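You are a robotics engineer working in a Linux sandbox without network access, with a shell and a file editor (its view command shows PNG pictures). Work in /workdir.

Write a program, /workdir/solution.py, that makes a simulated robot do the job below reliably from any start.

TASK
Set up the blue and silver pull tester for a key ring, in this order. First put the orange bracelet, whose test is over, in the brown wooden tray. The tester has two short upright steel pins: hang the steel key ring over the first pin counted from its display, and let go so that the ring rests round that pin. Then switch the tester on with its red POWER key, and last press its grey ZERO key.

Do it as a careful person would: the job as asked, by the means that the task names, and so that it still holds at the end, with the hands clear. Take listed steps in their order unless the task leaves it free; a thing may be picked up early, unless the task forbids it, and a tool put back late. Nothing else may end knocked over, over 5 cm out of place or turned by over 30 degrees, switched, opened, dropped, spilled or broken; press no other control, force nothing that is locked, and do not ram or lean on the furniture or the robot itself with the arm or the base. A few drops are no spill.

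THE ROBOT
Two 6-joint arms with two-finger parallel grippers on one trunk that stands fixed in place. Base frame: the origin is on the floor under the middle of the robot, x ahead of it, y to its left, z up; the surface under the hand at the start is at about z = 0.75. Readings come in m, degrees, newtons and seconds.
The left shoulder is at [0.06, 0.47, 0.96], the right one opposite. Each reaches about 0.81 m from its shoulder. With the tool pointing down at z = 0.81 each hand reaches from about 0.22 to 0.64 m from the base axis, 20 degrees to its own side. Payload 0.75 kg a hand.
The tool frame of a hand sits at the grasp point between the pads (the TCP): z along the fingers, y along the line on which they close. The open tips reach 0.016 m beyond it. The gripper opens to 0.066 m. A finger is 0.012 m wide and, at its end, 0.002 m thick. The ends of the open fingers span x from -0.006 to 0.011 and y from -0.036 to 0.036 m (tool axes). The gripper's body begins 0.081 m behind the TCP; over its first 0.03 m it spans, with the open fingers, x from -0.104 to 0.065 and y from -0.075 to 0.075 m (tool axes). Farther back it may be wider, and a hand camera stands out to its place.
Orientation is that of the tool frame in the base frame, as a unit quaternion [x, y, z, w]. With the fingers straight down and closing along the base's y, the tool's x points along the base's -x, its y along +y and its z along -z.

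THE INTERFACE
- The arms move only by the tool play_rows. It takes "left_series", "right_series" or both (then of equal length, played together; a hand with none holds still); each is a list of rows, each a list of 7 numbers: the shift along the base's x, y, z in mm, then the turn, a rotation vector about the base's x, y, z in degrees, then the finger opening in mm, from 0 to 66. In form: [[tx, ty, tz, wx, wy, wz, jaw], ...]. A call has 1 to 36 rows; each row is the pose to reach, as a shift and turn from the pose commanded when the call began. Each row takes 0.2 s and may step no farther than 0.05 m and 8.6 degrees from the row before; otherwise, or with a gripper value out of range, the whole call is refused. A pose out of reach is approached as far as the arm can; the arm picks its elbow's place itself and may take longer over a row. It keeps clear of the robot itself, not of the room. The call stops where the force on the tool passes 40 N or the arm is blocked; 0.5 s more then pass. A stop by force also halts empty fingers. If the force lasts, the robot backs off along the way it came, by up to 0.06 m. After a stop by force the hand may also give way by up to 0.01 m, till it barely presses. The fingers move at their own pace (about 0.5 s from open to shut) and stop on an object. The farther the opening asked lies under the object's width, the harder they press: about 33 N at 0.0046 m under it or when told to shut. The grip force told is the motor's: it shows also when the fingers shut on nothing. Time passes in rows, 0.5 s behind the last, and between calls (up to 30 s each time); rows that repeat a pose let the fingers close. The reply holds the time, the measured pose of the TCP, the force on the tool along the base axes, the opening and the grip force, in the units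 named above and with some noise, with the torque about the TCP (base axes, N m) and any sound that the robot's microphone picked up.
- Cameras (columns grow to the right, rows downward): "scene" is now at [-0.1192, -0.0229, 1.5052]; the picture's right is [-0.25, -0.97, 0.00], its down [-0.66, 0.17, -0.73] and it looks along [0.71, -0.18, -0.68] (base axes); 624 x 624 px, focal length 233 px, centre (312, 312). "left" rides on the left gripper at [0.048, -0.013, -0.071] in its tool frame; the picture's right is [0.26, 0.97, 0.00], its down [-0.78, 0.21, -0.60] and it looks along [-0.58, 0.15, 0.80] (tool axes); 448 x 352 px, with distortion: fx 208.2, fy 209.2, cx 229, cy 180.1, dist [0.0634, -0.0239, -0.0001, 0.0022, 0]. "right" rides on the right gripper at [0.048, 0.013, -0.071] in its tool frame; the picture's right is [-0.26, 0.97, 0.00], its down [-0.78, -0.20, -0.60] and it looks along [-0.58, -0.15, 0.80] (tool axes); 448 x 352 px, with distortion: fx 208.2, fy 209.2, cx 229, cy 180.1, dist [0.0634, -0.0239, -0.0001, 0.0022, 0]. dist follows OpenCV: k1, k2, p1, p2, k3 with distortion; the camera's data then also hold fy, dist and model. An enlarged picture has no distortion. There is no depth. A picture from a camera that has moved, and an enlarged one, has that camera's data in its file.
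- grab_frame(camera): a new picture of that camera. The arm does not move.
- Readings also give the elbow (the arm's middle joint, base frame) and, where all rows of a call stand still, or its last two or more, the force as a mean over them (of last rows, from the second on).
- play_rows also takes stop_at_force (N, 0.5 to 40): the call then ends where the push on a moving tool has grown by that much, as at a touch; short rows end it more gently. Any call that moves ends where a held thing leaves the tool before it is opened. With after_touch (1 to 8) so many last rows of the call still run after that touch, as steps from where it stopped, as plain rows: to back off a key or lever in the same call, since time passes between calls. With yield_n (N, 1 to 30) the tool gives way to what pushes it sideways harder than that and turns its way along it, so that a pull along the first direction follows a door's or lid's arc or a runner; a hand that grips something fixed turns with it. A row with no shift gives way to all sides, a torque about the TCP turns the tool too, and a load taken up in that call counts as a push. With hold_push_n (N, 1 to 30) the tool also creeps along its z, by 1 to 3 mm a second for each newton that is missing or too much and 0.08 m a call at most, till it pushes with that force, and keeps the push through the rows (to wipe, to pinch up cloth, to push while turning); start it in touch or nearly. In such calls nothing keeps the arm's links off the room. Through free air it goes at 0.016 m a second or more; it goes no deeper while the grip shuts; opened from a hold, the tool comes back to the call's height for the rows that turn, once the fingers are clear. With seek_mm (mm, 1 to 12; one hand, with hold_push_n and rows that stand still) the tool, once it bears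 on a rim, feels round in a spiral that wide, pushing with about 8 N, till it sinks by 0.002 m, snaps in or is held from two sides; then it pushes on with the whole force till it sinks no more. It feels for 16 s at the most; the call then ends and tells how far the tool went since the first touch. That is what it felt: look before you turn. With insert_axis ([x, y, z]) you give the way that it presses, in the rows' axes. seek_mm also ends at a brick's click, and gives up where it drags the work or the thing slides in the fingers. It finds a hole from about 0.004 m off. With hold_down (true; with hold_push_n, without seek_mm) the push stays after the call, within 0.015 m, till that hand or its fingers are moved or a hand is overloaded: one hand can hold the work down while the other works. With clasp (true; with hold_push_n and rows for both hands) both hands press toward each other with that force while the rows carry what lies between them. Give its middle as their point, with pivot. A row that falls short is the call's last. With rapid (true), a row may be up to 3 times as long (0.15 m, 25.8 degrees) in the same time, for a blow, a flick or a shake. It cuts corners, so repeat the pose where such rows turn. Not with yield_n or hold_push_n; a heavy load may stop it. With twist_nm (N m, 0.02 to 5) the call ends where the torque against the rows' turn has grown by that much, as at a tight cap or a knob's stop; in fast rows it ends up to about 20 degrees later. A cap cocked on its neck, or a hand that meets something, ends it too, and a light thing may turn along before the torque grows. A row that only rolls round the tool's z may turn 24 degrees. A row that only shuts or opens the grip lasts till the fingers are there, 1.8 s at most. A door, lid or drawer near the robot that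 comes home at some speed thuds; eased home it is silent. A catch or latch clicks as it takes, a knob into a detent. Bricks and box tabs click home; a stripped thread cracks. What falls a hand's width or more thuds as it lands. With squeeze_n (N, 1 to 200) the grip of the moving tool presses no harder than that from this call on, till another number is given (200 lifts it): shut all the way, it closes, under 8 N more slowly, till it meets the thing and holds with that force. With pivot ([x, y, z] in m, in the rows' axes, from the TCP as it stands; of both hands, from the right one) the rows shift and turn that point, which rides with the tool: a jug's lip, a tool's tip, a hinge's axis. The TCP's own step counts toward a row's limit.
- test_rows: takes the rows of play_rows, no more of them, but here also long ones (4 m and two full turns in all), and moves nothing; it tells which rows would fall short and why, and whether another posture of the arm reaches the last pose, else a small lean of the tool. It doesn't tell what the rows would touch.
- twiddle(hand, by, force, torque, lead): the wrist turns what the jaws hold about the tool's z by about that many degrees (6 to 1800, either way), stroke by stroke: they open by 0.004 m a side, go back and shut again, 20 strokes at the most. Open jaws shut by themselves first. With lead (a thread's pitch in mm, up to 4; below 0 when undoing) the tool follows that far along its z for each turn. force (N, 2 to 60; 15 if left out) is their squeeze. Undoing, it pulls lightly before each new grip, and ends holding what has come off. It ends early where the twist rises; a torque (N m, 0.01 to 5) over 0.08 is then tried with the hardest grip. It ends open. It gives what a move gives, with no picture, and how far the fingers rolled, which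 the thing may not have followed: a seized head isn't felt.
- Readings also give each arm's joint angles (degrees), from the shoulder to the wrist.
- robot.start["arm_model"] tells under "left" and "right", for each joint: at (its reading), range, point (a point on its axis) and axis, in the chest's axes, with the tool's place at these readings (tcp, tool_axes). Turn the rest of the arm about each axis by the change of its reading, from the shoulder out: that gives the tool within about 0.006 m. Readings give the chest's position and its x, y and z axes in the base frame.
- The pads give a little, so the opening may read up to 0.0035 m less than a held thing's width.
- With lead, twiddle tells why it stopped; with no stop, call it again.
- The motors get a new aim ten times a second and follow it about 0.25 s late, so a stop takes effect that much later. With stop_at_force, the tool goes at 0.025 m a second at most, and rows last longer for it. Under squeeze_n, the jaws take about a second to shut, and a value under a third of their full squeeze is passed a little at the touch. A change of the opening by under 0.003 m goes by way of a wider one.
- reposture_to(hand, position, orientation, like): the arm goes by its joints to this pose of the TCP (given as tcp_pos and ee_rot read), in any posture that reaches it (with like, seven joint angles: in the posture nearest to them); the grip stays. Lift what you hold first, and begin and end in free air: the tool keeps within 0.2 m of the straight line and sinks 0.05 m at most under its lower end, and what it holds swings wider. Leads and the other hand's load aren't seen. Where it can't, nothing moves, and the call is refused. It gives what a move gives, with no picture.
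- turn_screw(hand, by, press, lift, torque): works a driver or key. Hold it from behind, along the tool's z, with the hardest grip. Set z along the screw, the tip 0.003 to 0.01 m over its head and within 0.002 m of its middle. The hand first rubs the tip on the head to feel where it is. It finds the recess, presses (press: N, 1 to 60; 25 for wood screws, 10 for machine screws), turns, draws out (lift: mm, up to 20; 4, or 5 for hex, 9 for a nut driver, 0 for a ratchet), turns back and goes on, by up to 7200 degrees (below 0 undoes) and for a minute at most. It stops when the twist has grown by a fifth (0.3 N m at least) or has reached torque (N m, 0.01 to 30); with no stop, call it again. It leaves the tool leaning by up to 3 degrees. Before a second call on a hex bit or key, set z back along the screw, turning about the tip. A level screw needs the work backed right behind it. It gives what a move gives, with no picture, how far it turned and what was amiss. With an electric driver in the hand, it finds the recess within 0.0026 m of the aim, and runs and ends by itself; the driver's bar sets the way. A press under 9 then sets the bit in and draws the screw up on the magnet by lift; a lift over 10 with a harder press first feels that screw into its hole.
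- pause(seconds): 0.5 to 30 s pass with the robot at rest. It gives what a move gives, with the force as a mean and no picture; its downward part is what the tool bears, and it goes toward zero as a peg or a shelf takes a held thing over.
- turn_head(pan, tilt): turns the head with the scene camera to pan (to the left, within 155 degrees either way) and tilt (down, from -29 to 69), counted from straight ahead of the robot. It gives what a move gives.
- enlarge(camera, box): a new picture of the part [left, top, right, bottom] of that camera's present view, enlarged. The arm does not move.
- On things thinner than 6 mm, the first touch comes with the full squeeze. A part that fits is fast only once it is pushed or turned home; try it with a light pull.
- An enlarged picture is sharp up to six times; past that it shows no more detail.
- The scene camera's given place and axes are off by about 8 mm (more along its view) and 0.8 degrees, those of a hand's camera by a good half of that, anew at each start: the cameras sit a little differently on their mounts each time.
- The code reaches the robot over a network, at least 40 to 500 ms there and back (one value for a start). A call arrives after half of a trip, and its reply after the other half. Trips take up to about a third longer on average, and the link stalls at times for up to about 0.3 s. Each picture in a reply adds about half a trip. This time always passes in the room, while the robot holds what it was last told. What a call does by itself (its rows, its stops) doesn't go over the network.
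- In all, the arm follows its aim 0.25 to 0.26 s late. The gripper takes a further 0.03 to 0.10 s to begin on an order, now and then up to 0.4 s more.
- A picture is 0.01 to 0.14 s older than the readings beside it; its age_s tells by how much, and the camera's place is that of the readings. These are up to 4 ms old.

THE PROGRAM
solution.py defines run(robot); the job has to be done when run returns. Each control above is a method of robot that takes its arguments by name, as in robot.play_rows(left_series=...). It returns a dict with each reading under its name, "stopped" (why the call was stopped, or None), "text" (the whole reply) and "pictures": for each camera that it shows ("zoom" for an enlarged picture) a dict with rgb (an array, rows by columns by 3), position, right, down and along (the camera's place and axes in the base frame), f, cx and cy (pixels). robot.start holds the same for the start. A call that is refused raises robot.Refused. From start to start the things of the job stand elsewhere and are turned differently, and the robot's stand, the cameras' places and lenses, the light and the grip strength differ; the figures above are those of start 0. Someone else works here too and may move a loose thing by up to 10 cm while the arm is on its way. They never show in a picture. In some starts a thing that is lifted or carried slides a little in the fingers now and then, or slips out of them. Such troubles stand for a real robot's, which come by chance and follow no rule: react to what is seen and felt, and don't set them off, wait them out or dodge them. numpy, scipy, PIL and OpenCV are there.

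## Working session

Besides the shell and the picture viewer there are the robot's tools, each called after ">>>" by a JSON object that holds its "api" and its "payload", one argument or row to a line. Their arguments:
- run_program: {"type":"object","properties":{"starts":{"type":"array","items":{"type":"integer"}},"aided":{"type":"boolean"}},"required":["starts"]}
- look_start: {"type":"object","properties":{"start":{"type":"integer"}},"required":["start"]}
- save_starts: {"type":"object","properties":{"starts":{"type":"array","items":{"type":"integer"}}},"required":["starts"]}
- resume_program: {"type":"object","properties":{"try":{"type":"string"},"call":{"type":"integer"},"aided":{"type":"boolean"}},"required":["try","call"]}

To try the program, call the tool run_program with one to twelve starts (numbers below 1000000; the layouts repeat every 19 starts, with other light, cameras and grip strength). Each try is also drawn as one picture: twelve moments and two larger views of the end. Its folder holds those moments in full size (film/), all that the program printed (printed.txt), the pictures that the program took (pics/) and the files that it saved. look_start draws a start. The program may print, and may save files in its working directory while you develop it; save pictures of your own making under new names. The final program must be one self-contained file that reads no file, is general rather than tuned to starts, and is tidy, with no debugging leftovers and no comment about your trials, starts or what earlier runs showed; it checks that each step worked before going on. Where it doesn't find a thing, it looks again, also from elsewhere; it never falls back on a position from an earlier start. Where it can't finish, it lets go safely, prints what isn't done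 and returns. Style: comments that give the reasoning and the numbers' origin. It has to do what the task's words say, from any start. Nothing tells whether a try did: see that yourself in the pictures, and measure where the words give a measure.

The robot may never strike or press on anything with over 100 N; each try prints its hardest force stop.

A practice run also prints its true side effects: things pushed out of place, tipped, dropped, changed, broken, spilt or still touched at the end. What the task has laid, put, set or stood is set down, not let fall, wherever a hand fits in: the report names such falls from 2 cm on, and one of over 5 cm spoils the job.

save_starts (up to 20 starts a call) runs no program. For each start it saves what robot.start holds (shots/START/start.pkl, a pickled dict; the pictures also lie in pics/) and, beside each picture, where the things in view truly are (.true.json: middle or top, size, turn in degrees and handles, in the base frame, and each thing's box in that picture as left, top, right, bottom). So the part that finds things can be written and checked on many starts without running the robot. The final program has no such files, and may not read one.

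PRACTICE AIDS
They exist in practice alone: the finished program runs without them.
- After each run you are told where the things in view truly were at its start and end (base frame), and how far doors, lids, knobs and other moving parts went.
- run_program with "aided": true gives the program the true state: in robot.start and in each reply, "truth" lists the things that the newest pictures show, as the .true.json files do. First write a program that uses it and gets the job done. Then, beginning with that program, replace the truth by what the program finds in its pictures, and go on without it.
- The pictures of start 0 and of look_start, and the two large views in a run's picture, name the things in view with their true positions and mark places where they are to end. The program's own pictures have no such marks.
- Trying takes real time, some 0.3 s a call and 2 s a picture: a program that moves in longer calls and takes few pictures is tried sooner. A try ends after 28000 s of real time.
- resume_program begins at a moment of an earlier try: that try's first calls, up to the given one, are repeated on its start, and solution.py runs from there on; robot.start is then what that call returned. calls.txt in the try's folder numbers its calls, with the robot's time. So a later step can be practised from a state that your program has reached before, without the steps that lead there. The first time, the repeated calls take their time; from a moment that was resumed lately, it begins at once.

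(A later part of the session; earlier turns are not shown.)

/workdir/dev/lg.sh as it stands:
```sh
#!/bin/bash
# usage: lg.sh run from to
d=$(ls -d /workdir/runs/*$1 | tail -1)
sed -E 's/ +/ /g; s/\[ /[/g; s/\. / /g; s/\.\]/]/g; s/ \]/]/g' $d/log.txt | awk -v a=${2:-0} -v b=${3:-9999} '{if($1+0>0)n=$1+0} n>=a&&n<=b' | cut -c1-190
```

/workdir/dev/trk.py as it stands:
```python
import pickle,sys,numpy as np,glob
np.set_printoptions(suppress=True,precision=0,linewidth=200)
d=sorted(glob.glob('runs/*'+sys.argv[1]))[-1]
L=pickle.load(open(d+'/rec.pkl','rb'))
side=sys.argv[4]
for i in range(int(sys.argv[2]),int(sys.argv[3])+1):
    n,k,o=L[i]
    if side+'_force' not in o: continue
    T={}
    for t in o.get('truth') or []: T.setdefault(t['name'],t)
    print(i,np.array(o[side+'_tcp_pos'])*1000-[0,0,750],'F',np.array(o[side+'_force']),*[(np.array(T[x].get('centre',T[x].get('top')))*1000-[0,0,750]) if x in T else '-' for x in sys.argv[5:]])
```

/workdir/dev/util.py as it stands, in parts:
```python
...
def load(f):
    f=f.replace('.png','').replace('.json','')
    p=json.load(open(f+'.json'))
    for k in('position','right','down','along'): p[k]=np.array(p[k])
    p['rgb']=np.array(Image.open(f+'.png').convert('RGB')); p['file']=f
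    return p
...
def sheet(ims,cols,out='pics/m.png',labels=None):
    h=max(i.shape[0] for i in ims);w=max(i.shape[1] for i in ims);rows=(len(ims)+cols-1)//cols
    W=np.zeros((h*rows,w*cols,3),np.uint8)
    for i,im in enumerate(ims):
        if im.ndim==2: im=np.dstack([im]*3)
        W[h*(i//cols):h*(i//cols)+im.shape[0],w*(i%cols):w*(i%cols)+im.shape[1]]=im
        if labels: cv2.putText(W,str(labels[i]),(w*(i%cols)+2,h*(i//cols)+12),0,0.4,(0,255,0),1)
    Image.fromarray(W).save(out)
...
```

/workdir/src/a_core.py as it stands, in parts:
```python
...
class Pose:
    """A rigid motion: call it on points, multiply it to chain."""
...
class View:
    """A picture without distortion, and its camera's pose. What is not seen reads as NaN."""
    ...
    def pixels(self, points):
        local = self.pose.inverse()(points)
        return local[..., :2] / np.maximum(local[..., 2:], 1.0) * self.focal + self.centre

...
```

>>> {"api": "run_program", "payload": {
  "starts": [21,25,19],
  "aided": true
}}

```text
start 21: the program ran to its end; ended at 369 s after 250 calls; force stops 0; side effects: none; picture: runs/020_start21/film.png
truly, at the start (base frame, m): orange bracelet middle [0.263, -0.217, 0.759], turned 136.0 degrees; wooden tray top [0.715, -0.28, 0.754], turned -90.0 degrees; tester pins top [0.525, 0.08, 0.768], turned -90.0 degrees; tester power key middle [0.501, 0.202, 0.798], slid to -0.0 (shut 0.0, open 0.002); tester zero key middle [0.501, 0.17, 0.798], slid to -0.0 (shut 0.0, open 0.002); counter clear key middle [0.506, -0.164, 0.787], slid to -0.0 (shut 0.0, open 0.002); counter add key middle [0.506, -0.196, 0.787], slid to -0.0 (shut 0.0, open 0.002); tally counter middle [0.52, -0.18, 0.767], turned -90.0 degrees; tester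 slide middle [0.525, -0.003, 0.789], slid to -0.0 (shut 0.0, open 0.045); fuser plunger middle [0.6, 0.33, 0.886], slid to -0.0 (shut 0.0, open 0.022); black buckle middle [0.528, -0.316, 0.754], turned -20.0 degrees; blue zip pull middle [0.485, 0.388, 0.754], turned -85.0 degrees; tan zip pull middle [0.64, -0.287, 0.759], turned -96.0 degrees
truly, at the end (base frame, m): orange bracelet middle [0.263, -0.217, 0.759], turned 136.0 degrees; wooden tray top [0.715, -0.28, 0.754], turned -90.0 degrees; large key ring middle [0.465, 0.099, 0.761], turned 120.0 degrees; tester pins top [0.525, 0.08, 0.768], turned -90.0 degrees; tester power key middle [0.501, 0.202, 0.798], slid to -0.0 (shut 0.0, open 0.002); tester zero key middle [0.501, 0.17, 0.798], slid to -0.0 (shut 0.0, open 0.002); order card middle [0.31, 0.7, 0.75], turned -86.0 degrees; rubber stamp middle [0.5, 0.64, 0.789], turned -80.0 degrees; length of olive paracord middle [0.478, -0.643, 0.752]; length of olive paracord middle [0.466, -0.663, 0.752]; fuser power key middle [0.57, 0.475, 0.792], slid to -0.0 (shut 0.0, open 0.002); length of olive paracord middle [0.53, -0.604, 0.752]; blue zip pull middle [0.485, 0.388, 0.754], turned -85.0 degrees; lighter button middle [0.348, -0.786, 0.755], slid to -0.0 (shut 0.0, open 0.004); yellow lighter middle [0.313, -0.795, 0.756], turned -177.0 degrees; fuser plunger middle [0.6, 0.33, 0.886], slid to -0.0 (shut 0.0, open 0.022)
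truly, parts that move: tester power key slides from 0 (shut) to 2 (open) mm: -0 at the start, -0 to -0 on the way, -0 at the end; tester zero key slides from 0 (shut) to 2 (open) mm: -0 at the start, -0 to -0 on the way, -0 at the end; counter clear key slides from 0 (shut) to 2 (open) mm: -0 at the start, -0 to -0 on the way, -0 at the end; counter add key slides from 0 (shut) to 2 (open) mm: -0 at the start, -0 to -0 on the way, -0 at the end; tester slide slides from 0 (shut) to 45 (open) mm: -0 at the start, -0 to -0 on the way, -0 at the end; fuser plunger slides from 0 (shut) to 22 (open) mm: -0 at the start, -0 to -0 on the way, -0 at the end; fuser power key slides from 0 (shut) to 2 (open) mm: -0 at the start, -0 to -0 on the way, -0 at the end; jig slider slides from 0 (shut) to 80 (open) mm: 0 at the start, 0 to 0 on the way, 0 at the end
Trouble: stopped in row 2 (left hand): the held thing left the tool; the commanded pose is now the measured one
Trouble: DROP (-58, 10) -> [-110.   11.    2.] tilt 0
Trouble: DROP (-50, 12) -> [-49.  13.  20.] tilt 0
Trouble: the ring is not seen
Trouble: the ring is not seen
Trouble: the ring is not seen
Trouble: stopped in row 3 (left hand): the held thing left the tool; the commanded pose is now the measured one
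Trouble: the ring is not seen
Trouble: the ring is not seen
Trouble: the ring is not seen
FAILED

start 25: the program ran to its end; ended at 147 s after 133 calls; force stops 0; side effects: ring was dropped, not set down; picture: runs/020_start25/film.png
truly, at the start (base frame, m): orange bracelet middle [0.246, -0.1, 0.759], turned 127.0 degrees; wooden tray top [0.665, -0.33, 0.754], turned -90.0 degrees; tester pins top [0.475, 0.03, 0.768], turned -90.0 degrees; tester power key middle [0.451, 0.152, 0.798], slid to -0.0 (shut 0.0, open 0.002); tester zero key middle [0.451, 0.12, 0.798], slid to -0.0 (shut 0.0, open 0.002); tester slide middle [0.475, -0.053, 0.789], slid to -0.0 (shut 0.0, open 0.045); counter clear key middle [0.456, -0.214, 0.787], slid to -0.0 (shut 0.0, open 0.002); counter add key middle [0.456, -0.246, 0.787], slid to -0.0 (shut 0.0, open 0.002); tally counter middle [0.47, -0.23, 0.767], turned -90.0 degrees; fuser plunger middle [0.55, 0.28, 0.886], slid to -0.0 (shut 0.0, open 0.022); jig slider middle [0.635, -0.05, 0.783], slid to 0.0 (shut 0.0, open 0.08); black buckle middle [0.478, -0.366, 0.754], turned -20.0 degrees; bracelet jig middle [0.635, -0.03, 0.784], turned -90.0 degrees; black buckle tongue middle [0.472, -0.382, 0.754], turned -20.0 degrees; blue zip pull middle [0.435, 0.338, 0.754], turned -85.0 degrees; tan zip pull middle [0.59, -0.337, 0.759], turned -96.0 degrees
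truly, at the end (base frame, m): orange bracelet middle [0.246, -0.1, 0.759], turned 127.0 degrees; wooden tray top [0.665, -0.33, 0.754], turned -90.0 degrees; large key ring middle [0.41, 0.074, 0.755], turned 156.0 degrees; tester pins top [0.475, 0.03, 0.768], turned -90.0 degrees; tester power key middle [0.451, 0.152, 0.798], slid to -0.0 (shut 0.0, open 0.002); tester zero key middle [0.451, 0.12, 0.798], slid to -0.0 (shut 0.0, open 0.002); rubber stamp middle [0.45, 0.59, 0.789], turned -80.0 degrees; order card middle [0.26, 0.65, 0.75], turned -86.0 degrees; length of olive paracord middle [0.428, -0.693, 0.752]; ink pad middle [0.38, 0.73, 0.757], turned -90.0 degrees; length of olive paracord middle [0.416, -0.713, 0.752]; length of olive paracord middle [0.479, -0.655, 0.752]; fuser power key middle [0.52, 0.425, 0.792], slid to -0.0 (shut 0.0, open 0.002); red bead middle [0.636, 0.647, 0.897], turned -90.0 degrees; black buckle tongue middle [0.472, -0.382, 0.754], turned -20.0 degrees; length of olive paracord middle [0.537, -0.607, 0.752]
truly, parts that move: tester power key slides from 0 (shut) to 2 (open) mm: -0 at the start, -0 to -0 on the way, -0 at the end; tester zero key slides from 0 (shut) to 2 (open) mm: -0 at the start, -0 to -0 on the way, -0 at the end; tester slide slides from 0 (shut) to 45 (open) mm: -0 at the start, -0 to -0 on the way, -0 at the end; counter clear key slides from 0 (shut) to 2 (open) mm: -0 at the start, -0 to -0 on the way, -0 at the end; counter add key slides from 0 (shut) to 2 (open) mm: -0 at the start, -0 to -0 on the way, -0 at the end; fuser plunger slides from 0 (shut) to 22 (open) mm: -0 at the start, -0 to -0 on the way, -0 at the end; jig slider slides from 0 (shut) to 80 (open) mm: 0 at the start, 0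 to 0 on the way, 0 at the end; fuser power key slides from 0 (shut) to 2 (open) mm: -0 at the start, -0 to -0 on the way, -0 at the end
Trouble: DROP (-66, 30) -> [-65.  31.   5.] tilt 13
Trouble: the ring is out of the hand's reach
Trouble: the ring is out of the hand's reach
Trouble: the ring is out of the hand's reach
Trouble: the ring is out of the hand's reach
Trouble: the ring is out of the hand's reach
Trouble: the ring is out of the hand's reach
Trouble: the ring is out of the hand's reach
Trouble: the ring is out of the hand's reach
Trouble: the ring is out of the hand's reach
FAILED

start 19: the program ran to its end; ended at 724 s after 527 calls; force stops 0; side effects: none; picture: runs/020_start19/film.png
truly, at the start (base frame, m): orange bracelet middle [0.328, -0.331, 0.759], turned -5.0 degrees; wooden tray top [0.665, -0.38, 0.754], turned -90.0 degrees; large key ring middle [0.367, 0.013, 0.752], turned 179.0 degrees; tester pins top [0.475, -0.02, 0.768], turned -90.0 degrees; tester power key middle [0.451, 0.102, 0.798], slid to -0.0 (shut 0.0, open 0.002); tester zero key middle [0.451, 0.07, 0.798], slid to -0.0 (shut 0.0, open 0.002); counter clear key middle [0.456, -0.264, 0.787], slid to -0.0 (shut 0.0, open 0.002); counter add key middle [0.456, -0.296, 0.787], slid to -0.0 (shut 0.0, open 0.002); tester slide middle [0.475, -0.103, 0.789], slid to -0.0 (shut 0.0, open 0.045); tally counter middle [0.47, -0.28, 0.767], turned -90.0 degrees; black buckle middle [0.478, -0.416, 0.754], turned -20.0 degrees; fuser plunger middle [0.55, 0.23, 0.886], slid to -0.0 (shut 0.0, open 0.022); black buckle tongue middle [0.472, -0.432, 0.754], turned -20.0 degrees; jig slider middle [0.635, -0.1, 0.783], slid to 0.0 (shut 0.0, open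 0.08); tan zip pull middle [0.59, -0.387, 0.759], turned -96.0 degrees; bracelet jig middle [0.635, -0.08, 0.784], turned -90.0 degrees
truly, at the end (base frame, m): orange bracelet middle [0.328, -0.331, 0.759], turned -5.0 degrees; wooden tray top [0.665, -0.38, 0.754], turned -90.0 degrees; large key ring middle [0.536, 0.011, 0.761], turned -54.0 degrees; tester pins top [0.475, -0.02, 0.768], turned -90.0 degrees; tester power key middle [0.451, 0.102, 0.798], slid to -0.0 (shut 0.0, open 0.002); tester zero key middle [0.451, 0.07, 0.798], slid to -0.0 (shut 0.0, open 0.002); rubber stamp middle [0.45, 0.54, 0.789], turned -80.0 degrees; order card middle [0.26, 0.6, 0.75], turned -86.0 degrees; ink pad middle [0.38, 0.68, 0.757], turned -90.0 degrees; red bead middle [0.636, 0.597, 0.897], turned -90.0 degrees; black buckle tongue middle [0.472, -0.432, 0.754], turned -20.0 degrees; black bead middle [0.627, 0.694, 0.897], turned -90.0 degrees; blotted order slip middle [0.485, 0.7, 0.751], its own corners [[0.451, 0.765, 0.75], [0.444, 0.638, 0.75], [0.52, 0.635, 0.75], [0.526, 0.761, 0.751]], 100% lying open; black buckle middle [0.478, -0.416, 0.754], turned -20.0 degrees; fuser power key middle [0.52, 0.375, 0.792], slid to -0.0 (shut 0.0, open 0.002); length of olive paracord middle [0.428, -0.743, 0.752]
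truly, parts that move: tester power key slides from 0 (shut) to 2 (open) mm: -0 at the start, -0 to -0 on the way, -0 at the end; tester zero key slides from 0 (shut) to 2 (open) mm: -0 at the start, -0 to -0 on the way, -0 at the end; counter clear key slides from 0 (shut) to 2 (open) mm: -0 at the start, -0 to -0 on the way, -0 at the end; counter add key slides from 0 (shut) to 2 (open) mm: -0 at the start, -0 to -0 on the way, -0 at the end; tester slide slides from 0 (shut) to 45 (open) mm: -0 at the start, -0 to -0 on the way, -0 at the end; fuser plunger slides from 0 (shut) to 22 (open) mm: -0 at the start, -0 to -0 on the way, -0 at the end; jig slider slides from 0 (shut) to 80 (open) mm: 0 at the start, 0 to 0 on the way, 0 at the end; fuser power key slides from 0 (shut) to 2 (open) mm: -0 at the start, -0 to -0 on the way, -0 at the end
Trouble: DROP (-62, 0) -> [-67.  -3.   4.] tilt 11
Trouble: DROP (-35, 15) -> [-36.  19.  20.] tilt 0
Trouble: DROP (0, 11) -> [-20.  27.  20.] tilt 180
Trouble: the fingers missed the ring
Trouble: DROP (0, -12) -> [ 1. -3. 20.] tilt 180
stopped in row 5 (left hand): the held thing left the tool; the commanded pose is now the measured one
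Trouble: stopped in row 4 (left hand): the held thing left the tool; the commanded pose is now the measured one
Trouble: DROP (48, 20) -> [61. 18. 11.] tilt 140
Trouble: the ring is not seen
Trouble: the ring is not seen
Trouble: the ring is not seen
Trouble: the ring is not seen
Trouble: the ring is not seen
Trouble: the ring is not seen
Trouble: the ring is not seen
Trouble: the ring is not seen
FAILED
```

```bash
cd /workdir && for s in 21 19; do dev/lg.sh 020_start$s | grep -E -B3 "STOP|missed" | cut -c1-150 | sed -E 's/\] \[[^]]*\] Fz/] Fz/; s/q \[[^]]*\]//; s/: the held.*//'; done; dev/lg.sh 020_start21 | grep -A12 "DROP (-50" | grep find;  python3 dev/trk.py 020_start19 1 500 left "large key ring" > /tmp/19.txt; for c in $(grep STOPPED runs/020_start19/log.txt | awk '{print $2}'); do grep -E "^($((c-1))|$c) " /tmp/19.txt; done
```

```text
36 fit [-0.1 0.3 -1.9 0.1 -0.3 0] 0.80
36 locate True [0.8 -0.1 -0 -4.6 1.7 -3] [-1.7 -2.5 -0.7] [0.1 -0.2 -0]
37 move l [451.3 108.8 61] err [-1.6 -1.4 -5.3] Fz -5.5 w 28.1  obj [-2.1 0.3 -0.7] tilt 0
 STOPPED 38 stopped in row 2 (left hand)
--
189 touch_down 1.4 [474.8 109.3 20.7]
190 find ring 0.38 [470.9 114 19.4] err [-1.2 1.5] rel [-2.5 1]
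191 grip (0,) w 28.1 [479.4 108.6 20.9] Fz 7.3 obj [2.1 0 -0.9] tilt 2
 STOPPED 192 stopped in row 3 (left hand)
176 find ring 0.50 [450.9 14.7 20.6] err [-0.3 4.7] rel [-0.5 1]
177 grip (0,) w 0.0 [453.7 9.7 22.6] Fz 7.0 obj [14.6 -2.2 -2.6] tilt 180
178 grip (48,) w 47.3 [448.3 6.6 22.9] Fz 9.8 obj [11.9 3.7 -2.9] tilt 180
PRINT Trouble: the fingers missed the ring
--
294 move l [365.9 -10.8 63.1] err [3 -3 7.1] Fz -5.7 w 28.2  obj [-1.5 1.6 -3.2] tilt 179
295 move l [365.9 -10.8 40] err [-0.7 0.4 7.9] Fz 6.2 w 28.2  obj [-1.3 1.2 -2.9] tilt 179
296 find ring 0.61 [366.7 -8.4 45.8] err [0.8 0.4] rel [1.5 2]
 STOPPED 297 stopped in row 5 (left hand)
--
334 touch_down 0.1 [382.6 2.7 4.1]
335 find ring 0.71 [378.8 8.4 2] err [-1.3 2.4] rel [-2.5 2]
336 grip (0,) w 28.1 [380.1 -0.2 4] Fz 6.5 obj [-3.4 0.2 -2] tilt 180
 STOPPED 337 stopped in row 4 (left hand)
125 find ring 0.60 [470.4 111.5 18] err [-1.8 -1] rel [-51.1 70]
126 find ring 0.60 [469.7 111.5 18] err [-2.5 -1] rel [-51.8 70]
127 find ring 0.33 [502.5 -73.5 0] err [30.3 -186.1] rel [52.5 -73.5]
128 find ring 0.34 [487.5 -71.5 0] err [15.3 -184.1] rel [-15 2]
130 find ring 0.36 [106 125.3 0] err [-366.2 12.8] rel [-184 -74.7]
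132 find ring 0.31 [179.3 88.7 0] err [-292.9 -23.9] rel [-110.7 18.7]
297 [405.   1.  64.] F [ 10. -12.  -2.] [384.  15.   2.]
336 [378.   6.  18.] F [-4.  5.  6.] [383.  12.   2.]
337 [379.  16.  44.] F [ 3. -4.  1.] [384.  25.   2.]
```

```bash
cd /workdir && cat > /tmp/t.py <<'E'
import sys; sys.path.insert(0,'dev')
from spot import *
ims=[];lab=[]
for d in ('020_start21','020_start25','020_start19'):
    F=pickle.load(open(f'runs/{d}/finds.pkl','rb')); L=pickle.load(open(f'runs/{d}/rec.pkl','rb'))
    f=[f for f in F if f['search']==105][-1]
    v=View(L[f['call']][2]['pictures']['zoom'],Pose(*f['pose']))
    p=v.pixels(f['true'])
    ims.append(cv2.resize(cv2.getRectSubPix(v.rgb.astype(np.uint8),(160,160),tuple(p)),None,fx=2.5,fy=2.5,interpolation=cv2.INTER_CUBIC));lab.append(d)
sheet(ims,3,labels=lab)
E
python3 /tmp/t.py; dev/lg.sh 020_start25 | grep -A8 "DROP" | grep find;  dev/lg.sh 020_start19 | grep -A36 "DROP (-62" | grep -E "find|manages True|grip|touch"
```

```text
61 find ring 0.53 [405.9 73.6 18] err [-12.9 -1.2] rel [-77.7 88.2]
62 find ring 0.53 [405.9 73.6 18] err [-12.9 -1.2] rel [-77.7 88.2]
63 find ring 0.59 [420 75 0] err [1.2 0.2] rel [-30 75]
64 find ring 0.62 [419.5 75 0] err [0.7 0.2] rel [-0.5 0]
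58 find ring 0.45 [392.3 -18.1 18] err [-11.5 1.2] rel [-77.7 57.4]
59 find ring 0.45 [392.3 -18.1 18] err [-11.5 1.2] rel [-77.7 57.4]
60 find ring 0.61 [405 -19.5 0] err [1.3 -0.2] rel [-45 -19.5]
61 find ring 0.69 [403.5 -19.5 0] err [-0.2 -0.2] rel [-1.5 0]
62 manages True -10 [407.4 -20.2 16.6]
66 find ring 0.69 [403.5 -20 0] err [-0.2 -0.7] rel [0 -0.5]
76 touch_down 5.4 [408.7 -23.2 7.5]
77 find ring 0.46 [399.8 -20.6 5.3] err [-4 -1.2] rel [-5 2]
```

View /workdir/pics/m.png

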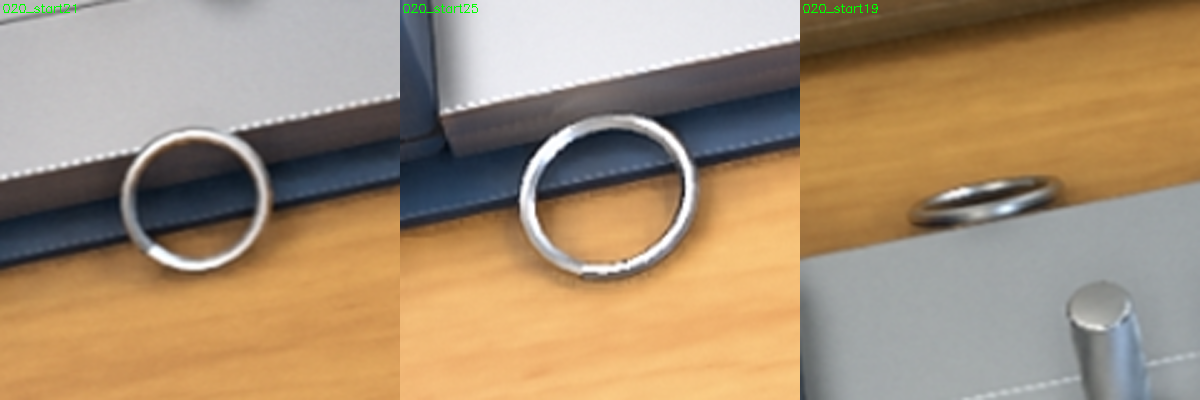

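```bash
cd /workdir && cat build.sh && wc -l src/*.py && cat src/a_core.py
```

```text
#!/bin/bash
cd /workdir; cat src/a_core.py src/b_see.py src/c_arm.py src/d_job.py > solution.py
[ "$1" = dev ] && cat dev/hooks.py >> solution.py
python3 -m py_compile solution.py && wc -l solution.py
  279 src/a_core.py
  156 src/b_see.py
  314 src/c_arm.py
  270 src/d_job.py
 1019 total
"""Set up the pull tester: bracelet into the tray, ring over the first pin, POWER, ZERO.

The ring may miss the pin by 5 mm at most, but the head camera is off by up to 20 mm on the
desk and the hands by several millimetres and degrees. So the tester, which is screwed down and
has crisp edges, serves as the common reference: a model of it is fitted to the pictures, which
corrects the head camera and each arm. Each hand camera is calibrated on its own fingertips.

Lengths are in mm and angles in degrees. Positions are in the base frame with z counted from
the desk. A hand's pose is that of the middle between the ends of its fingers, in the tool's axes.
"""
import contextlib
import dataclasses
import itertools

import cv2
import numpy as np
from scipy import ndimage
from scipy.optimize import least_squares
from scipy.spatial.transform import Rotation

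DESK = np.array([0.0, 0.0, 750.0])      # as the job states it; the tester's fit takes up the rest
UP = np.array([0.0, 0.0, 1.0])
BENCH = np.array([450.0, 0.0, 0.0])     # the middle of what the two arms reach
ATTEMPTS = 10                           # at one step; a slip or a moved thing costs one

# The tester as boxes (x, y and z from, to) with their rough colours, measured in pictures. Its
# origin is on the desk under the first pin, x points away from its user, y toward its display.
WOOD, BLUE = (205, 150, 80), (60, 85, 115)
TESTER_PARTS = {
    "foot": ((-60, 60, -183, 137, 0, 3.7), BLUE),
    "bed": ((-50, 50, -173, 56.5, 3, 17.9), BLUE),
    "deck": ((-50, 50, -173, 56.5, 17.9, 18), (175, 175, 180)),
    "console": ((-50, 50, 56.5, 128.6, 3, 43), BLUE),       # 46 high, but its edges are rounded
    "bezel": ((6, 38, 62, 124, 45.5, 46.2), (45, 45, 45)),
    "display": ((9, 35, 65, 121, 46.2, 46.3), (165, 180, 160)),
    "POWER": ((-32, -16, 97, 121, 46, 50), (190, 50, 50)),
    "ZERO": ((-32, -16, 65, 89, 46, 50), (105, 108, 112)),
}
DECK_Z, PIN_TOP = 18.0, 46.0
# What the hands keep off: the boxes above, the two pins (12 thick, 26 apart) and the slide's knob.
OBSTACLES = np.array([box for box, _ in TESTER_PARTS.values()] + [
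    (-6, 6, -7, 7, DECK_Z, PIN_TOP), (-6, 6, -33, -19, DECK_Z, PIN_TOP), (-12, 12, -130, -106, DECK_Z, 82)])

# The fingers' ends are 10 wide and lie 16 beyond the TCP, 4.5 toward the camera. FINGER is the
# outline of one as the hand camera sees it, with y counted outward from its pad.
TIP = np.array([4.5, 0.0, 16.0])
FINGER = np.array([[13.5, 80, -42], [13.5, 20, -42], [5, 1.5, 0], [5, 0, 0], [-5, 0, 0],
                   [-26, 5.4, -60], [-26, 5.4, -86], [-26, 80, -86]])
# The rest of the hand as boxes: the camera, and the gripper's body as the job gives it.
HAND = [(32, 58, -26, 26, -100, -74), (-108, 60, -75, 75, -130, -97)]
WRIST = 216.0       # from the wrist to the fingertips, by the arm's model
REACH = 720.0       # from the shoulder, as seen from above, with the hand at its greatest lean
# Friction lets each joint trail its command. These are four fifths of the measured trail, so
# that making up for it does not overshoot.
TRAIL = np.array([0.13, 0.9, 0.4, 0.1, 0.25, 0.1])


class Trouble(Exception):
    """A step did not work; the text says what was seen or felt."""


# ---------------------------------------------------------------------------------- geometry

class Pose:
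    """A rigid motion: call it on points, multiply it to chain."""

    def __init__(self, axes, at):
        self.axes, self.at = np.asarray(axes, float), np.asarray(at, float)

    def __call__(self, points):
        return np.asarray(points) @ self.axes.T + self.at

    def __mul__(self, other):
        return Pose(self.axes @ other.axes, self(other.at))

    def inverse(self):
        return Pose(self.axes.T, -self.at @ self.axes)

    def shifted(self, by):
        return Pose(self.axes, self.at + by)

    def at_height(self, z):
        return Pose(self.axes, [*self.at[:2], z])


def turn(vector):
    return Rotation.from_rotvec(vector, degrees=True).as_matrix()


def turn_between(old, new):
    return Rotation.from_matrix(new @ old.T).as_rotvec(degrees=True)


def bearing(vector):
    return np.degrees(np.arctan2(vector[1], vector[0]))


def wrapped(angle):
    return (angle + 180) % 360 - 180


def apart(a, b):
    """Distance as seen from above."""
    return np.linalg.norm((np.asarray(a) - b)[..., :2], axis=-1)


def hand_axes(heading, lean):
    """Fingers that point down and by lean toward heading, close level, with the camera behind."""
    return turn(UP * heading) @ turn([0, 180 - lean, 0])


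def sole(lean):
    """How far the lower corner of a leaning finger's end lies under its middle."""
    return 5 * np.sin(np.radians(lean))


def grid(half_x, half_y, step):
    """Level points round the origin, as rows (x) by columns (y) by 3."""
    x, y = (np.arange(-int(half / step), int(half / step) + 1) * step for half in (half_x, half_y))
    return np.stack([*np.meshgrid(x, y, indexing="ij"), np.zeros((len(x), len(y)))], -1)


# ---------------------------------------------------------------------------------- pictures

class View:
    """A picture without distortion, and its camera's pose. What is not seen reads as NaN."""

    def __init__(self, picture, pose=None):
        self.rgb = np.array(picture["rgb"], np.float32)
        self.focal = picture["f"]
        self.centre = np.array([picture["cx"], picture["cy"]]) - 0.5
        axes = Rotation.from_matrix(np.c_[picture["right"], picture["down"], picture["along"]])
        self.pose = pose or Pose(axes.as_matrix(), np.array(picture["position"]) * 1000 - DESK)

    def pixels(self, points):
        local = self.pose.inverse()(points)
        return local[..., :2] / np.maximum(local[..., 2:], 1.0) * self.focal + self.centre

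    def rays(self, pixels):
        flat = (pixels - self.centre) / self.focal
        return np.concatenate([flat, np.ones_like(flat[..., :1])], -1) @ self.pose.axes.T

    def read(self, pixels):
        return cv2.remap(self.rgb, np.clip(pixels, -9, 9999).astype(np.float32), None,
                         cv2.INTER_LINEAR, borderValue=(np.nan,) * 3)

    def colours(self, points):
        return self.read(self.pixels(points))

    def blank(self, place, boxes):
        """Take the boxes of a thing at a place out of the picture."""
        for box in boxes:
            corners = self.pixels(place(list(itertools.product(*np.reshape(box, (3, 2))))))
            cv2.fillConvexPoly(self.rgb, cv2.convexHull(np.int32(np.round(corners))), (np.nan,) * 3)
        return self

    def against_wood(self, points):
        """The points' tints less those of the wood in this picture, which cancels its colour cast."""
        red, yellow, light = everywhere = tints(self.rgb[::4, ::4])
        wood = (red + yellow > 0.4) & (light > 4)
        return [tint - (np.median(all_over[wood]) if wood.any() else 0)
                for tint, all_over in zip(tints(self.colours(points)), everywhere)]


def tints(rgb):
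    """log(red / green), log(green / blue) and log(green): brightness leaves the first two alone."""
    red, green, blue = np.moveaxis(np.log(rgb + 8), -1, 0)
    return red - green, green - blue, green


def best_match(image, template):
    """How well the template fits at best, and how many rows and columns off the middle."""
    scores = cv2.matchTemplate(np.float32(image), np.float32(template), cv2.TM_CCOEFF_NORMED)
    best = np.unravel_index(scores.argmax(), scores.shape)
    return scores[best], np.array(best) - np.array(scores.shape) // 2


class Model:
    """A thing made of coloured boxes that stands on the desk, to be fitted to pictures."""

    def __init__(self, parts):
        boxes = np.array([box for box, _ in parts], float)
        self.low, self.high = boxes[:, 0::2], boxes[:, 1::2]
        self.paint = np.array([colour for _, colour in parts] + [WOOD], float)
        points, tangents = [], []
        for low, high in zip(self.low, self.high):
            for axis in np.nonzero(high - low > 9)[0]:
                for sides in ((0, 0, 0), (0, 0, 1), (0, 1, 0), (0, 1, 1)):
                    corner = np.where(np.roll(sides, axis), high, low)
                    for run in np.arange(2.5, (high - low)[axis] - 2, 2.5):
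                        points.append(corner + np.eye(3)[axis] * run)
                        tangents.append(np.eye(3)[axis])
        self.points, self.tangents = np.array(points), np.array(tangents)

    def cast(self, place, eye, rays):
        """The colour that each ray meets, and after how many of its lengths."""
        eye, rays = place.inverse()(eye), (rays @ place.axes)[..., None, :] + 1e-12
        one, two = (self.low - eye) / rays, (self.high - eye) / rays
        enter, leave = np.minimum(one, two).max(-1), np.maximum(one, two).min(-1)
        enter = np.where((enter <= leave) & (enter > 0), enter, np.inf)
        depth = enter.min(-1)
        return self.paint[np.where(np.isfinite(depth), enter.argmin(-1), -1)], depth

    def match(self, view, place, middle, half, search, step):
        """Slide the model's look round its point middle over the view: (score, level shift)."""
        def contrast(rgb):
            red, yellow, light = tints(np.where(np.isnan(rgb), 100, rgb))
            return np.dstack([2 * red, 2 * yellow, light])

        eye, middle = view.pose.at, place(middle)
        look, _ = self.cast(place, eye, grid(half, half, step) + middle - eye)
        seen = view.colours(grid(half + search, half + search, step) + middle)
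        score, offset = best_match(contrast(seen), contrast(look))
        return score, np.array([*offset, 0]) * step

    def edges(self, view, place, reach):
        """Seek the visible edges within reach pixels: points, normals, pixels found, how many sought."""
        points = place(self.points)
        pixels = view.pixels(points)
        along = view.pixels(place(self.points + self.tangents)) - pixels
        normals = along[:, ::-1] * [-1, 1] / (np.linalg.norm(along, axis=1, keepdims=True) + 1e-9)
        casts = [self.cast(place, view.pose.at, view.rays(pixels + normals * side))
                 for side in (-2, -0.3, 0, 0.3, 2)]
        (far_a, _), (near_a, _), (_, depth), (near_b, _), (far_b, _) = casts
        steps = np.arange(-reach - 1.5, reach + 1.6, 0.5)
        across = view.read(pixels[:, None] + normals[:, None] * steps[:, None])
        # An edge is of use if nothing hides it and it parts two colours, each 2 pixels wide.
        use = ((depth > view.pose.inverse()(points)[:, 2] - 0.5) & np.isfinite(across).all((1, 2))
               & (far_a == near_a).all(1) & (far_b == near_b).all(1) & (near_a != near_b).any(1))
        points, pixels, normals, across = points[use], pixels[use], normals[use], across[use]
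        expected = (near_b - near_a)[use]
        size = np.linalg.norm(expected, axis=1)
        change, steps = across[:, 4:] - across[:, :-4], steps[2:-2]
        right = np.einsum("nkc,nc->nk", change, expected / size[:, None])
        strength = right - 0.7 * np.sqrt(np.maximum((change ** 2).sum(-1) - right ** 2, 0))
        peak = (strength * np.exp(-0.5 * (steps / reach) ** 2))[:, 1:-1].argmax(1) + 1
        before, top, after = (strength[np.arange(len(peak)), peak + k] for k in (-1, 0, 1))
        between = 0.25 * (before - after) / np.minimum(before - 2 * top + after, -1e-6)
        found = pixels + normals * (steps[peak] + np.clip(between, -0.5, 0.5))[:, None]
        clear = top > 0.12 * size
        return points[clear], normals[clear], found[clear], len(points)

    def fit(self, view, arrange, spread, reaches):
        """Find the numbers that lay the model's edges on the picture's: (numbers, share that fit).

        arrange(numbers) gives the camera's pose and the model's place; spread tells how far from
        zero each number is likely to be.
        """
        def misses(numbers):
            view.pose, moved = arrange(numbers)
            return ((view.pixels(moved(local)) - found) * normals).sum(1)

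        def costs(numbers):
            # Errors run alike along an edge, so all points count as 30, each good to 0.4 pixels.
            miss, scale = misses(numbers), reach / 4
            robust = np.sign(miss) * scale * np.sqrt(np.log1p((miss / scale) ** 2))
            return np.r_[robust * np.sqrt(30 / len(miss)) / 0.4, numbers / spread]

        numbers = np.zeros(len(spread))
        for reach in reaches:
            view.pose, place = arrange(numbers)
            points, normals, found, sought = self.edges(view, place, reach)
            if len(points) < 60:
                return numbers, 0.0
            local = place.inverse()(points)
            numbers = least_squares(costs, numbers, method="lm", x_scale=spread, max_nfev=150).x
        return numbers, (np.abs(misses(numbers)) < 1).sum() / sought


TESTER = Model(list(TESTER_PARTS.values()))


def top_of(part):
    x0, x1, y0, y1, _, z1 = TESTER_PARTS[part][0]
    return np.array([(x0 + x1) / 2, (y0 + y1) / 2, z1])


def higher_than(z):
    return OBSTACLES[OBSTACLES[:, 5] > z]
```

```bash
cd /workdir && cat src/b_see.py
```

```text
BROWN = (105, 75, 55)
# The tray is 220 by 200 by 25, less its rounded edges.
TRAY = Model([(box, BROWN) for box in (
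    (-110, 110, -99, 99, 3, 4), (-110, -106, -99, 99, 3, 22), (106, 110, -99, 99, 3, 22),
    (-110, 110, -99, -96, 3, 22), (-110, 110, 96, 99, 3, 22))])
TRAY_FLOOR = np.array([105.0, 95.0, 4.0])       # half length, half width, height


@dataclasses.dataclass
class Loop:
    """A ring-shaped thing, known by a band of its shade with none of it gap mm to either side."""

    name: str
    radius: float
    gap: float
    heights: tuple      # at which its band is looked for
    shade: callable     # from the three tints to how much a point looks like it
    seen: float         # midway between the scores of the thing and of the best of all else
    widths: tuple       # the least and most that the fingers read when they hold it
    squeeze: float      # newtons

    def find(self, view, near, search):
        """The best place for it within search mm of a point on its support: (score 0..1, centre)."""
        step = max(self.gap / 12, min(search / 150, self.gap / 4))
        pad = int((self.radius + self.gap) / step) + 1
        points = grid(search + pad * step, search + pad * step, step) + near
        # Seen at a slant, only the thing's footprint has its shade at all of its heights.
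        shade = np.min([self.shade(*view.against_wood(points + UP * z)) for z in self.heights], 0)
        seen = np.isfinite(shade)
        total, weight = (cv2.GaussianBlur(np.float32(image), (0, 0), 0.2 * self.gap / step)
                         for image in (np.where(seen, shade, 0), seen))
        shade, size = np.where(seen, total / (weight + 1e-6), np.nan), len(points) - 2 * pad
        scores = np.zeros((size, size), np.float32)
        for angle in np.radians(np.arange(0, 360, 15)):
            radii = self.radius + self.gap * np.array([-1, 0, 1])
            corners = np.int32(np.round(np.outer(radii, [np.cos(angle), np.sin(angle)]) / step)) + pad
            inside, band, outside = (shade[i:i + size, j:j + size] for i, j in corners)
            # A hidden stretch counts a little, so that a half-hidden loop is still found.
            scores += np.nan_to_num(np.tanh(2 * (band - np.fmax(inside, outside))), nan=0.2) / 24
        best = np.unravel_index(scores.argmax(), scores.shape)
        return scores[best], points[best[0] + pad, best[1] + pad]


def orange(red, yellow, light):
    """Against the wood, the bracelet's log(red / green) is 0.4 higher; red things lack its yellow."""
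    return np.clip(red / 0.15 - 0.8, 0, 1) * np.clip(yellow / 0.2 + 2.5, 0, 1)


def grey(red, yellow, light):
    """Against the wood, steel's log(red / blue) is 0.9 lower."""
    return np.maximum(-(red + yellow) / 0.4, 0)


def glinting(red, yellow, light):
    """On the steel deck the ring has no colour of its own, but its glints and dark rims make steep slopes."""
    return np.minimum(np.hypot(*np.gradient(light)) / 0.1, 1)


# The bracelet is held by its 10 mm wall, with all the grip there is so that it does not droop. The
# ring is held across its 33 mm by the fingers' very ends, gently so that it does not squirt out.
BRACELET = Loop("bracelet", radius=33, gap=17, heights=(5, 15), shade=orange, seen=0.52, widths=(3, 20), squeeze=200)
RING = Loop("ring", radius=14.7, gap=6, heights=(3.3,), shade=grey, seen=0.52, widths=(25, 34), squeeze=14)
RING_BY_GLINT = dataclasses.replace(RING, heights=(2,), shade=glinting, seen=0.45)


class Head:
    """The head with its camera."""

    def __init__(self, robot):
        self.robot = robot
        self.mount = Pose(np.eye(3), np.zeros(3))       # from the camera's given pose to its true one
        self.whole = None

    def turn(self, pan, tilt):
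        self.robot.turn_head(pan=pan, tilt=tilt)
        self.whole = View(self.robot.grab_frame(camera="scene")["pictures"]["scene"])

    def look(self, point, half):
        """An enlarged picture of what lies within about half mm of a point."""
        size = self.whole.rgb.shape[0]
        depth = self.whole.pose.inverse()(point)[2]
        reach = np.clip(half * self.whole.focal / depth, size / 14, size / 2)
        middle = np.clip(self.whole.pixels(point), reach, size - reach)
        box = [int(number) for number in (*(middle - reach), *(middle + reach))]
        view = View(self.robot.enlarge(camera="scene", box=box)["pictures"]["zoom"])
        view.pose = view.pose * self.mount
        return view

    def search(self, model, middle, half, turns):
        """Where on the desk the model's part round its point middle matches best."""
        view, matches = self.look(BENCH, 520), []
        for axes in turn(np.outer(turns, UP)):
            place = Pose(axes, BENCH - axes @ middle * [1, 1, 0])
            score, shift = model.match(view, place, middle, half, 480, half / 24)
            matches.append((score, place.shifted(shift)))
        return max(matches, key=lambda match: match[0])[1]

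    def find_tester(self):
        """The tester's place. Its known size and level stand also correct the camera's pose."""
        def arrange(numbers):
            return (given * Pose(turn(numbers[3:6]), numbers[:3]),
                    place * Pose(turn(UP * numbers[8]), [*numbers[6:8], 0]))

        place = self.search(TESTER, np.array([0, 80, 30]), 85, np.arange(-90, 91, 10))
        view = self.look(place([0, -20, 20]), 190)
        given = view.pose
        numbers, share = TESTER.fit(view, arrange, np.array([8, 8, 12, 0.8, 0.8, 0.8, 25, 25, 6]),
                                    (12, 8, 6, 4, 3, 2, 2))
        if share < 0.6:
            raise Trouble("the tester is not seen")
        camera, tester = arrange(numbers)
        self.mount = self.mount * given.inverse() * camera
        return tester

    def find_tray(self):
        """The tray's place, and a picture of it."""
        def arrange(numbers):
            return view.pose, place * Pose(turn(UP * numbers[2]), [*numbers[:2], 0])

        place = self.search(TRAY, UP * 10, 150, np.arange(-90, 90, 10))
        view = self.look(place.at, 165)
        numbers, share = TRAY.fit(view, arrange, np.array([15, 15, 6]), (8, 6, 4))      # farther out lies its shadow
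        if share < 0.25:
            raise Trouble("the tray is not seen")
        return arrange(numbers)[1], view

    def tray_stays(self, tray):
        """Whether the tray's far left corner, which the right hand does not hide, is where it was."""
        corners = [np.array([x, y, 10]) for x in (-85, 85) for y in (-75, 75)]
        corner = max(corners, key=lambda one: tray(one).sum())
        score, shift = TRAY.match(self.look(tray.at, 200), tray, corner, 60, 30, 2)
        return score > 0.55 and np.linalg.norm(shift) < 14      # the corner scores 0.8


def beyond_rim(tray, point):
    """How far a point lies outside the tray's floor; below zero inside."""
    return (np.abs(tray.inverse()(point)) - TRAY_FLOOR)[:2].max()


def free_spot(view, tray, reached_from):
    """The nearest place on the tray's floor with room for the bracelet, or else the roomiest."""
    step = 1.5
    points = tray(grid(*TRAY_FLOOR[:2], step) + UP * TRAY_FLOOR[2])
    shades = np.dstack(tints(view.colours(points)))
    smooth = cv2.GaussianBlur(shades, (0, 0), 1.5)
    # The floor's grain and shadows stay within these differences from its middle colour. Cord of a
    # like colour is told by its knots: they make the brightness ripple by 0.24, the grain by 0.01.
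    bare = (np.abs(smooth - np.nanmedian(smooth, (0, 1))) < [0.2, 0.25, 0.9]).all(-1)
    bare &= cv2.GaussianBlur(np.abs(shades - smooth)[..., 2], (0, 0), 2) < 0.12
    room = ndimage.distance_transform_edt(np.pad(~ndimage.binary_opening(~bare), 1))[1:-1, 1:-1] * step
    room[apart(points, reached_from) > REACH] = 0
    roomy = points[room >= min(room.max(), 48)]     # the bracelet's longer half is 41
    return roomy[apart(roomy, reached_from).argmin()]
```

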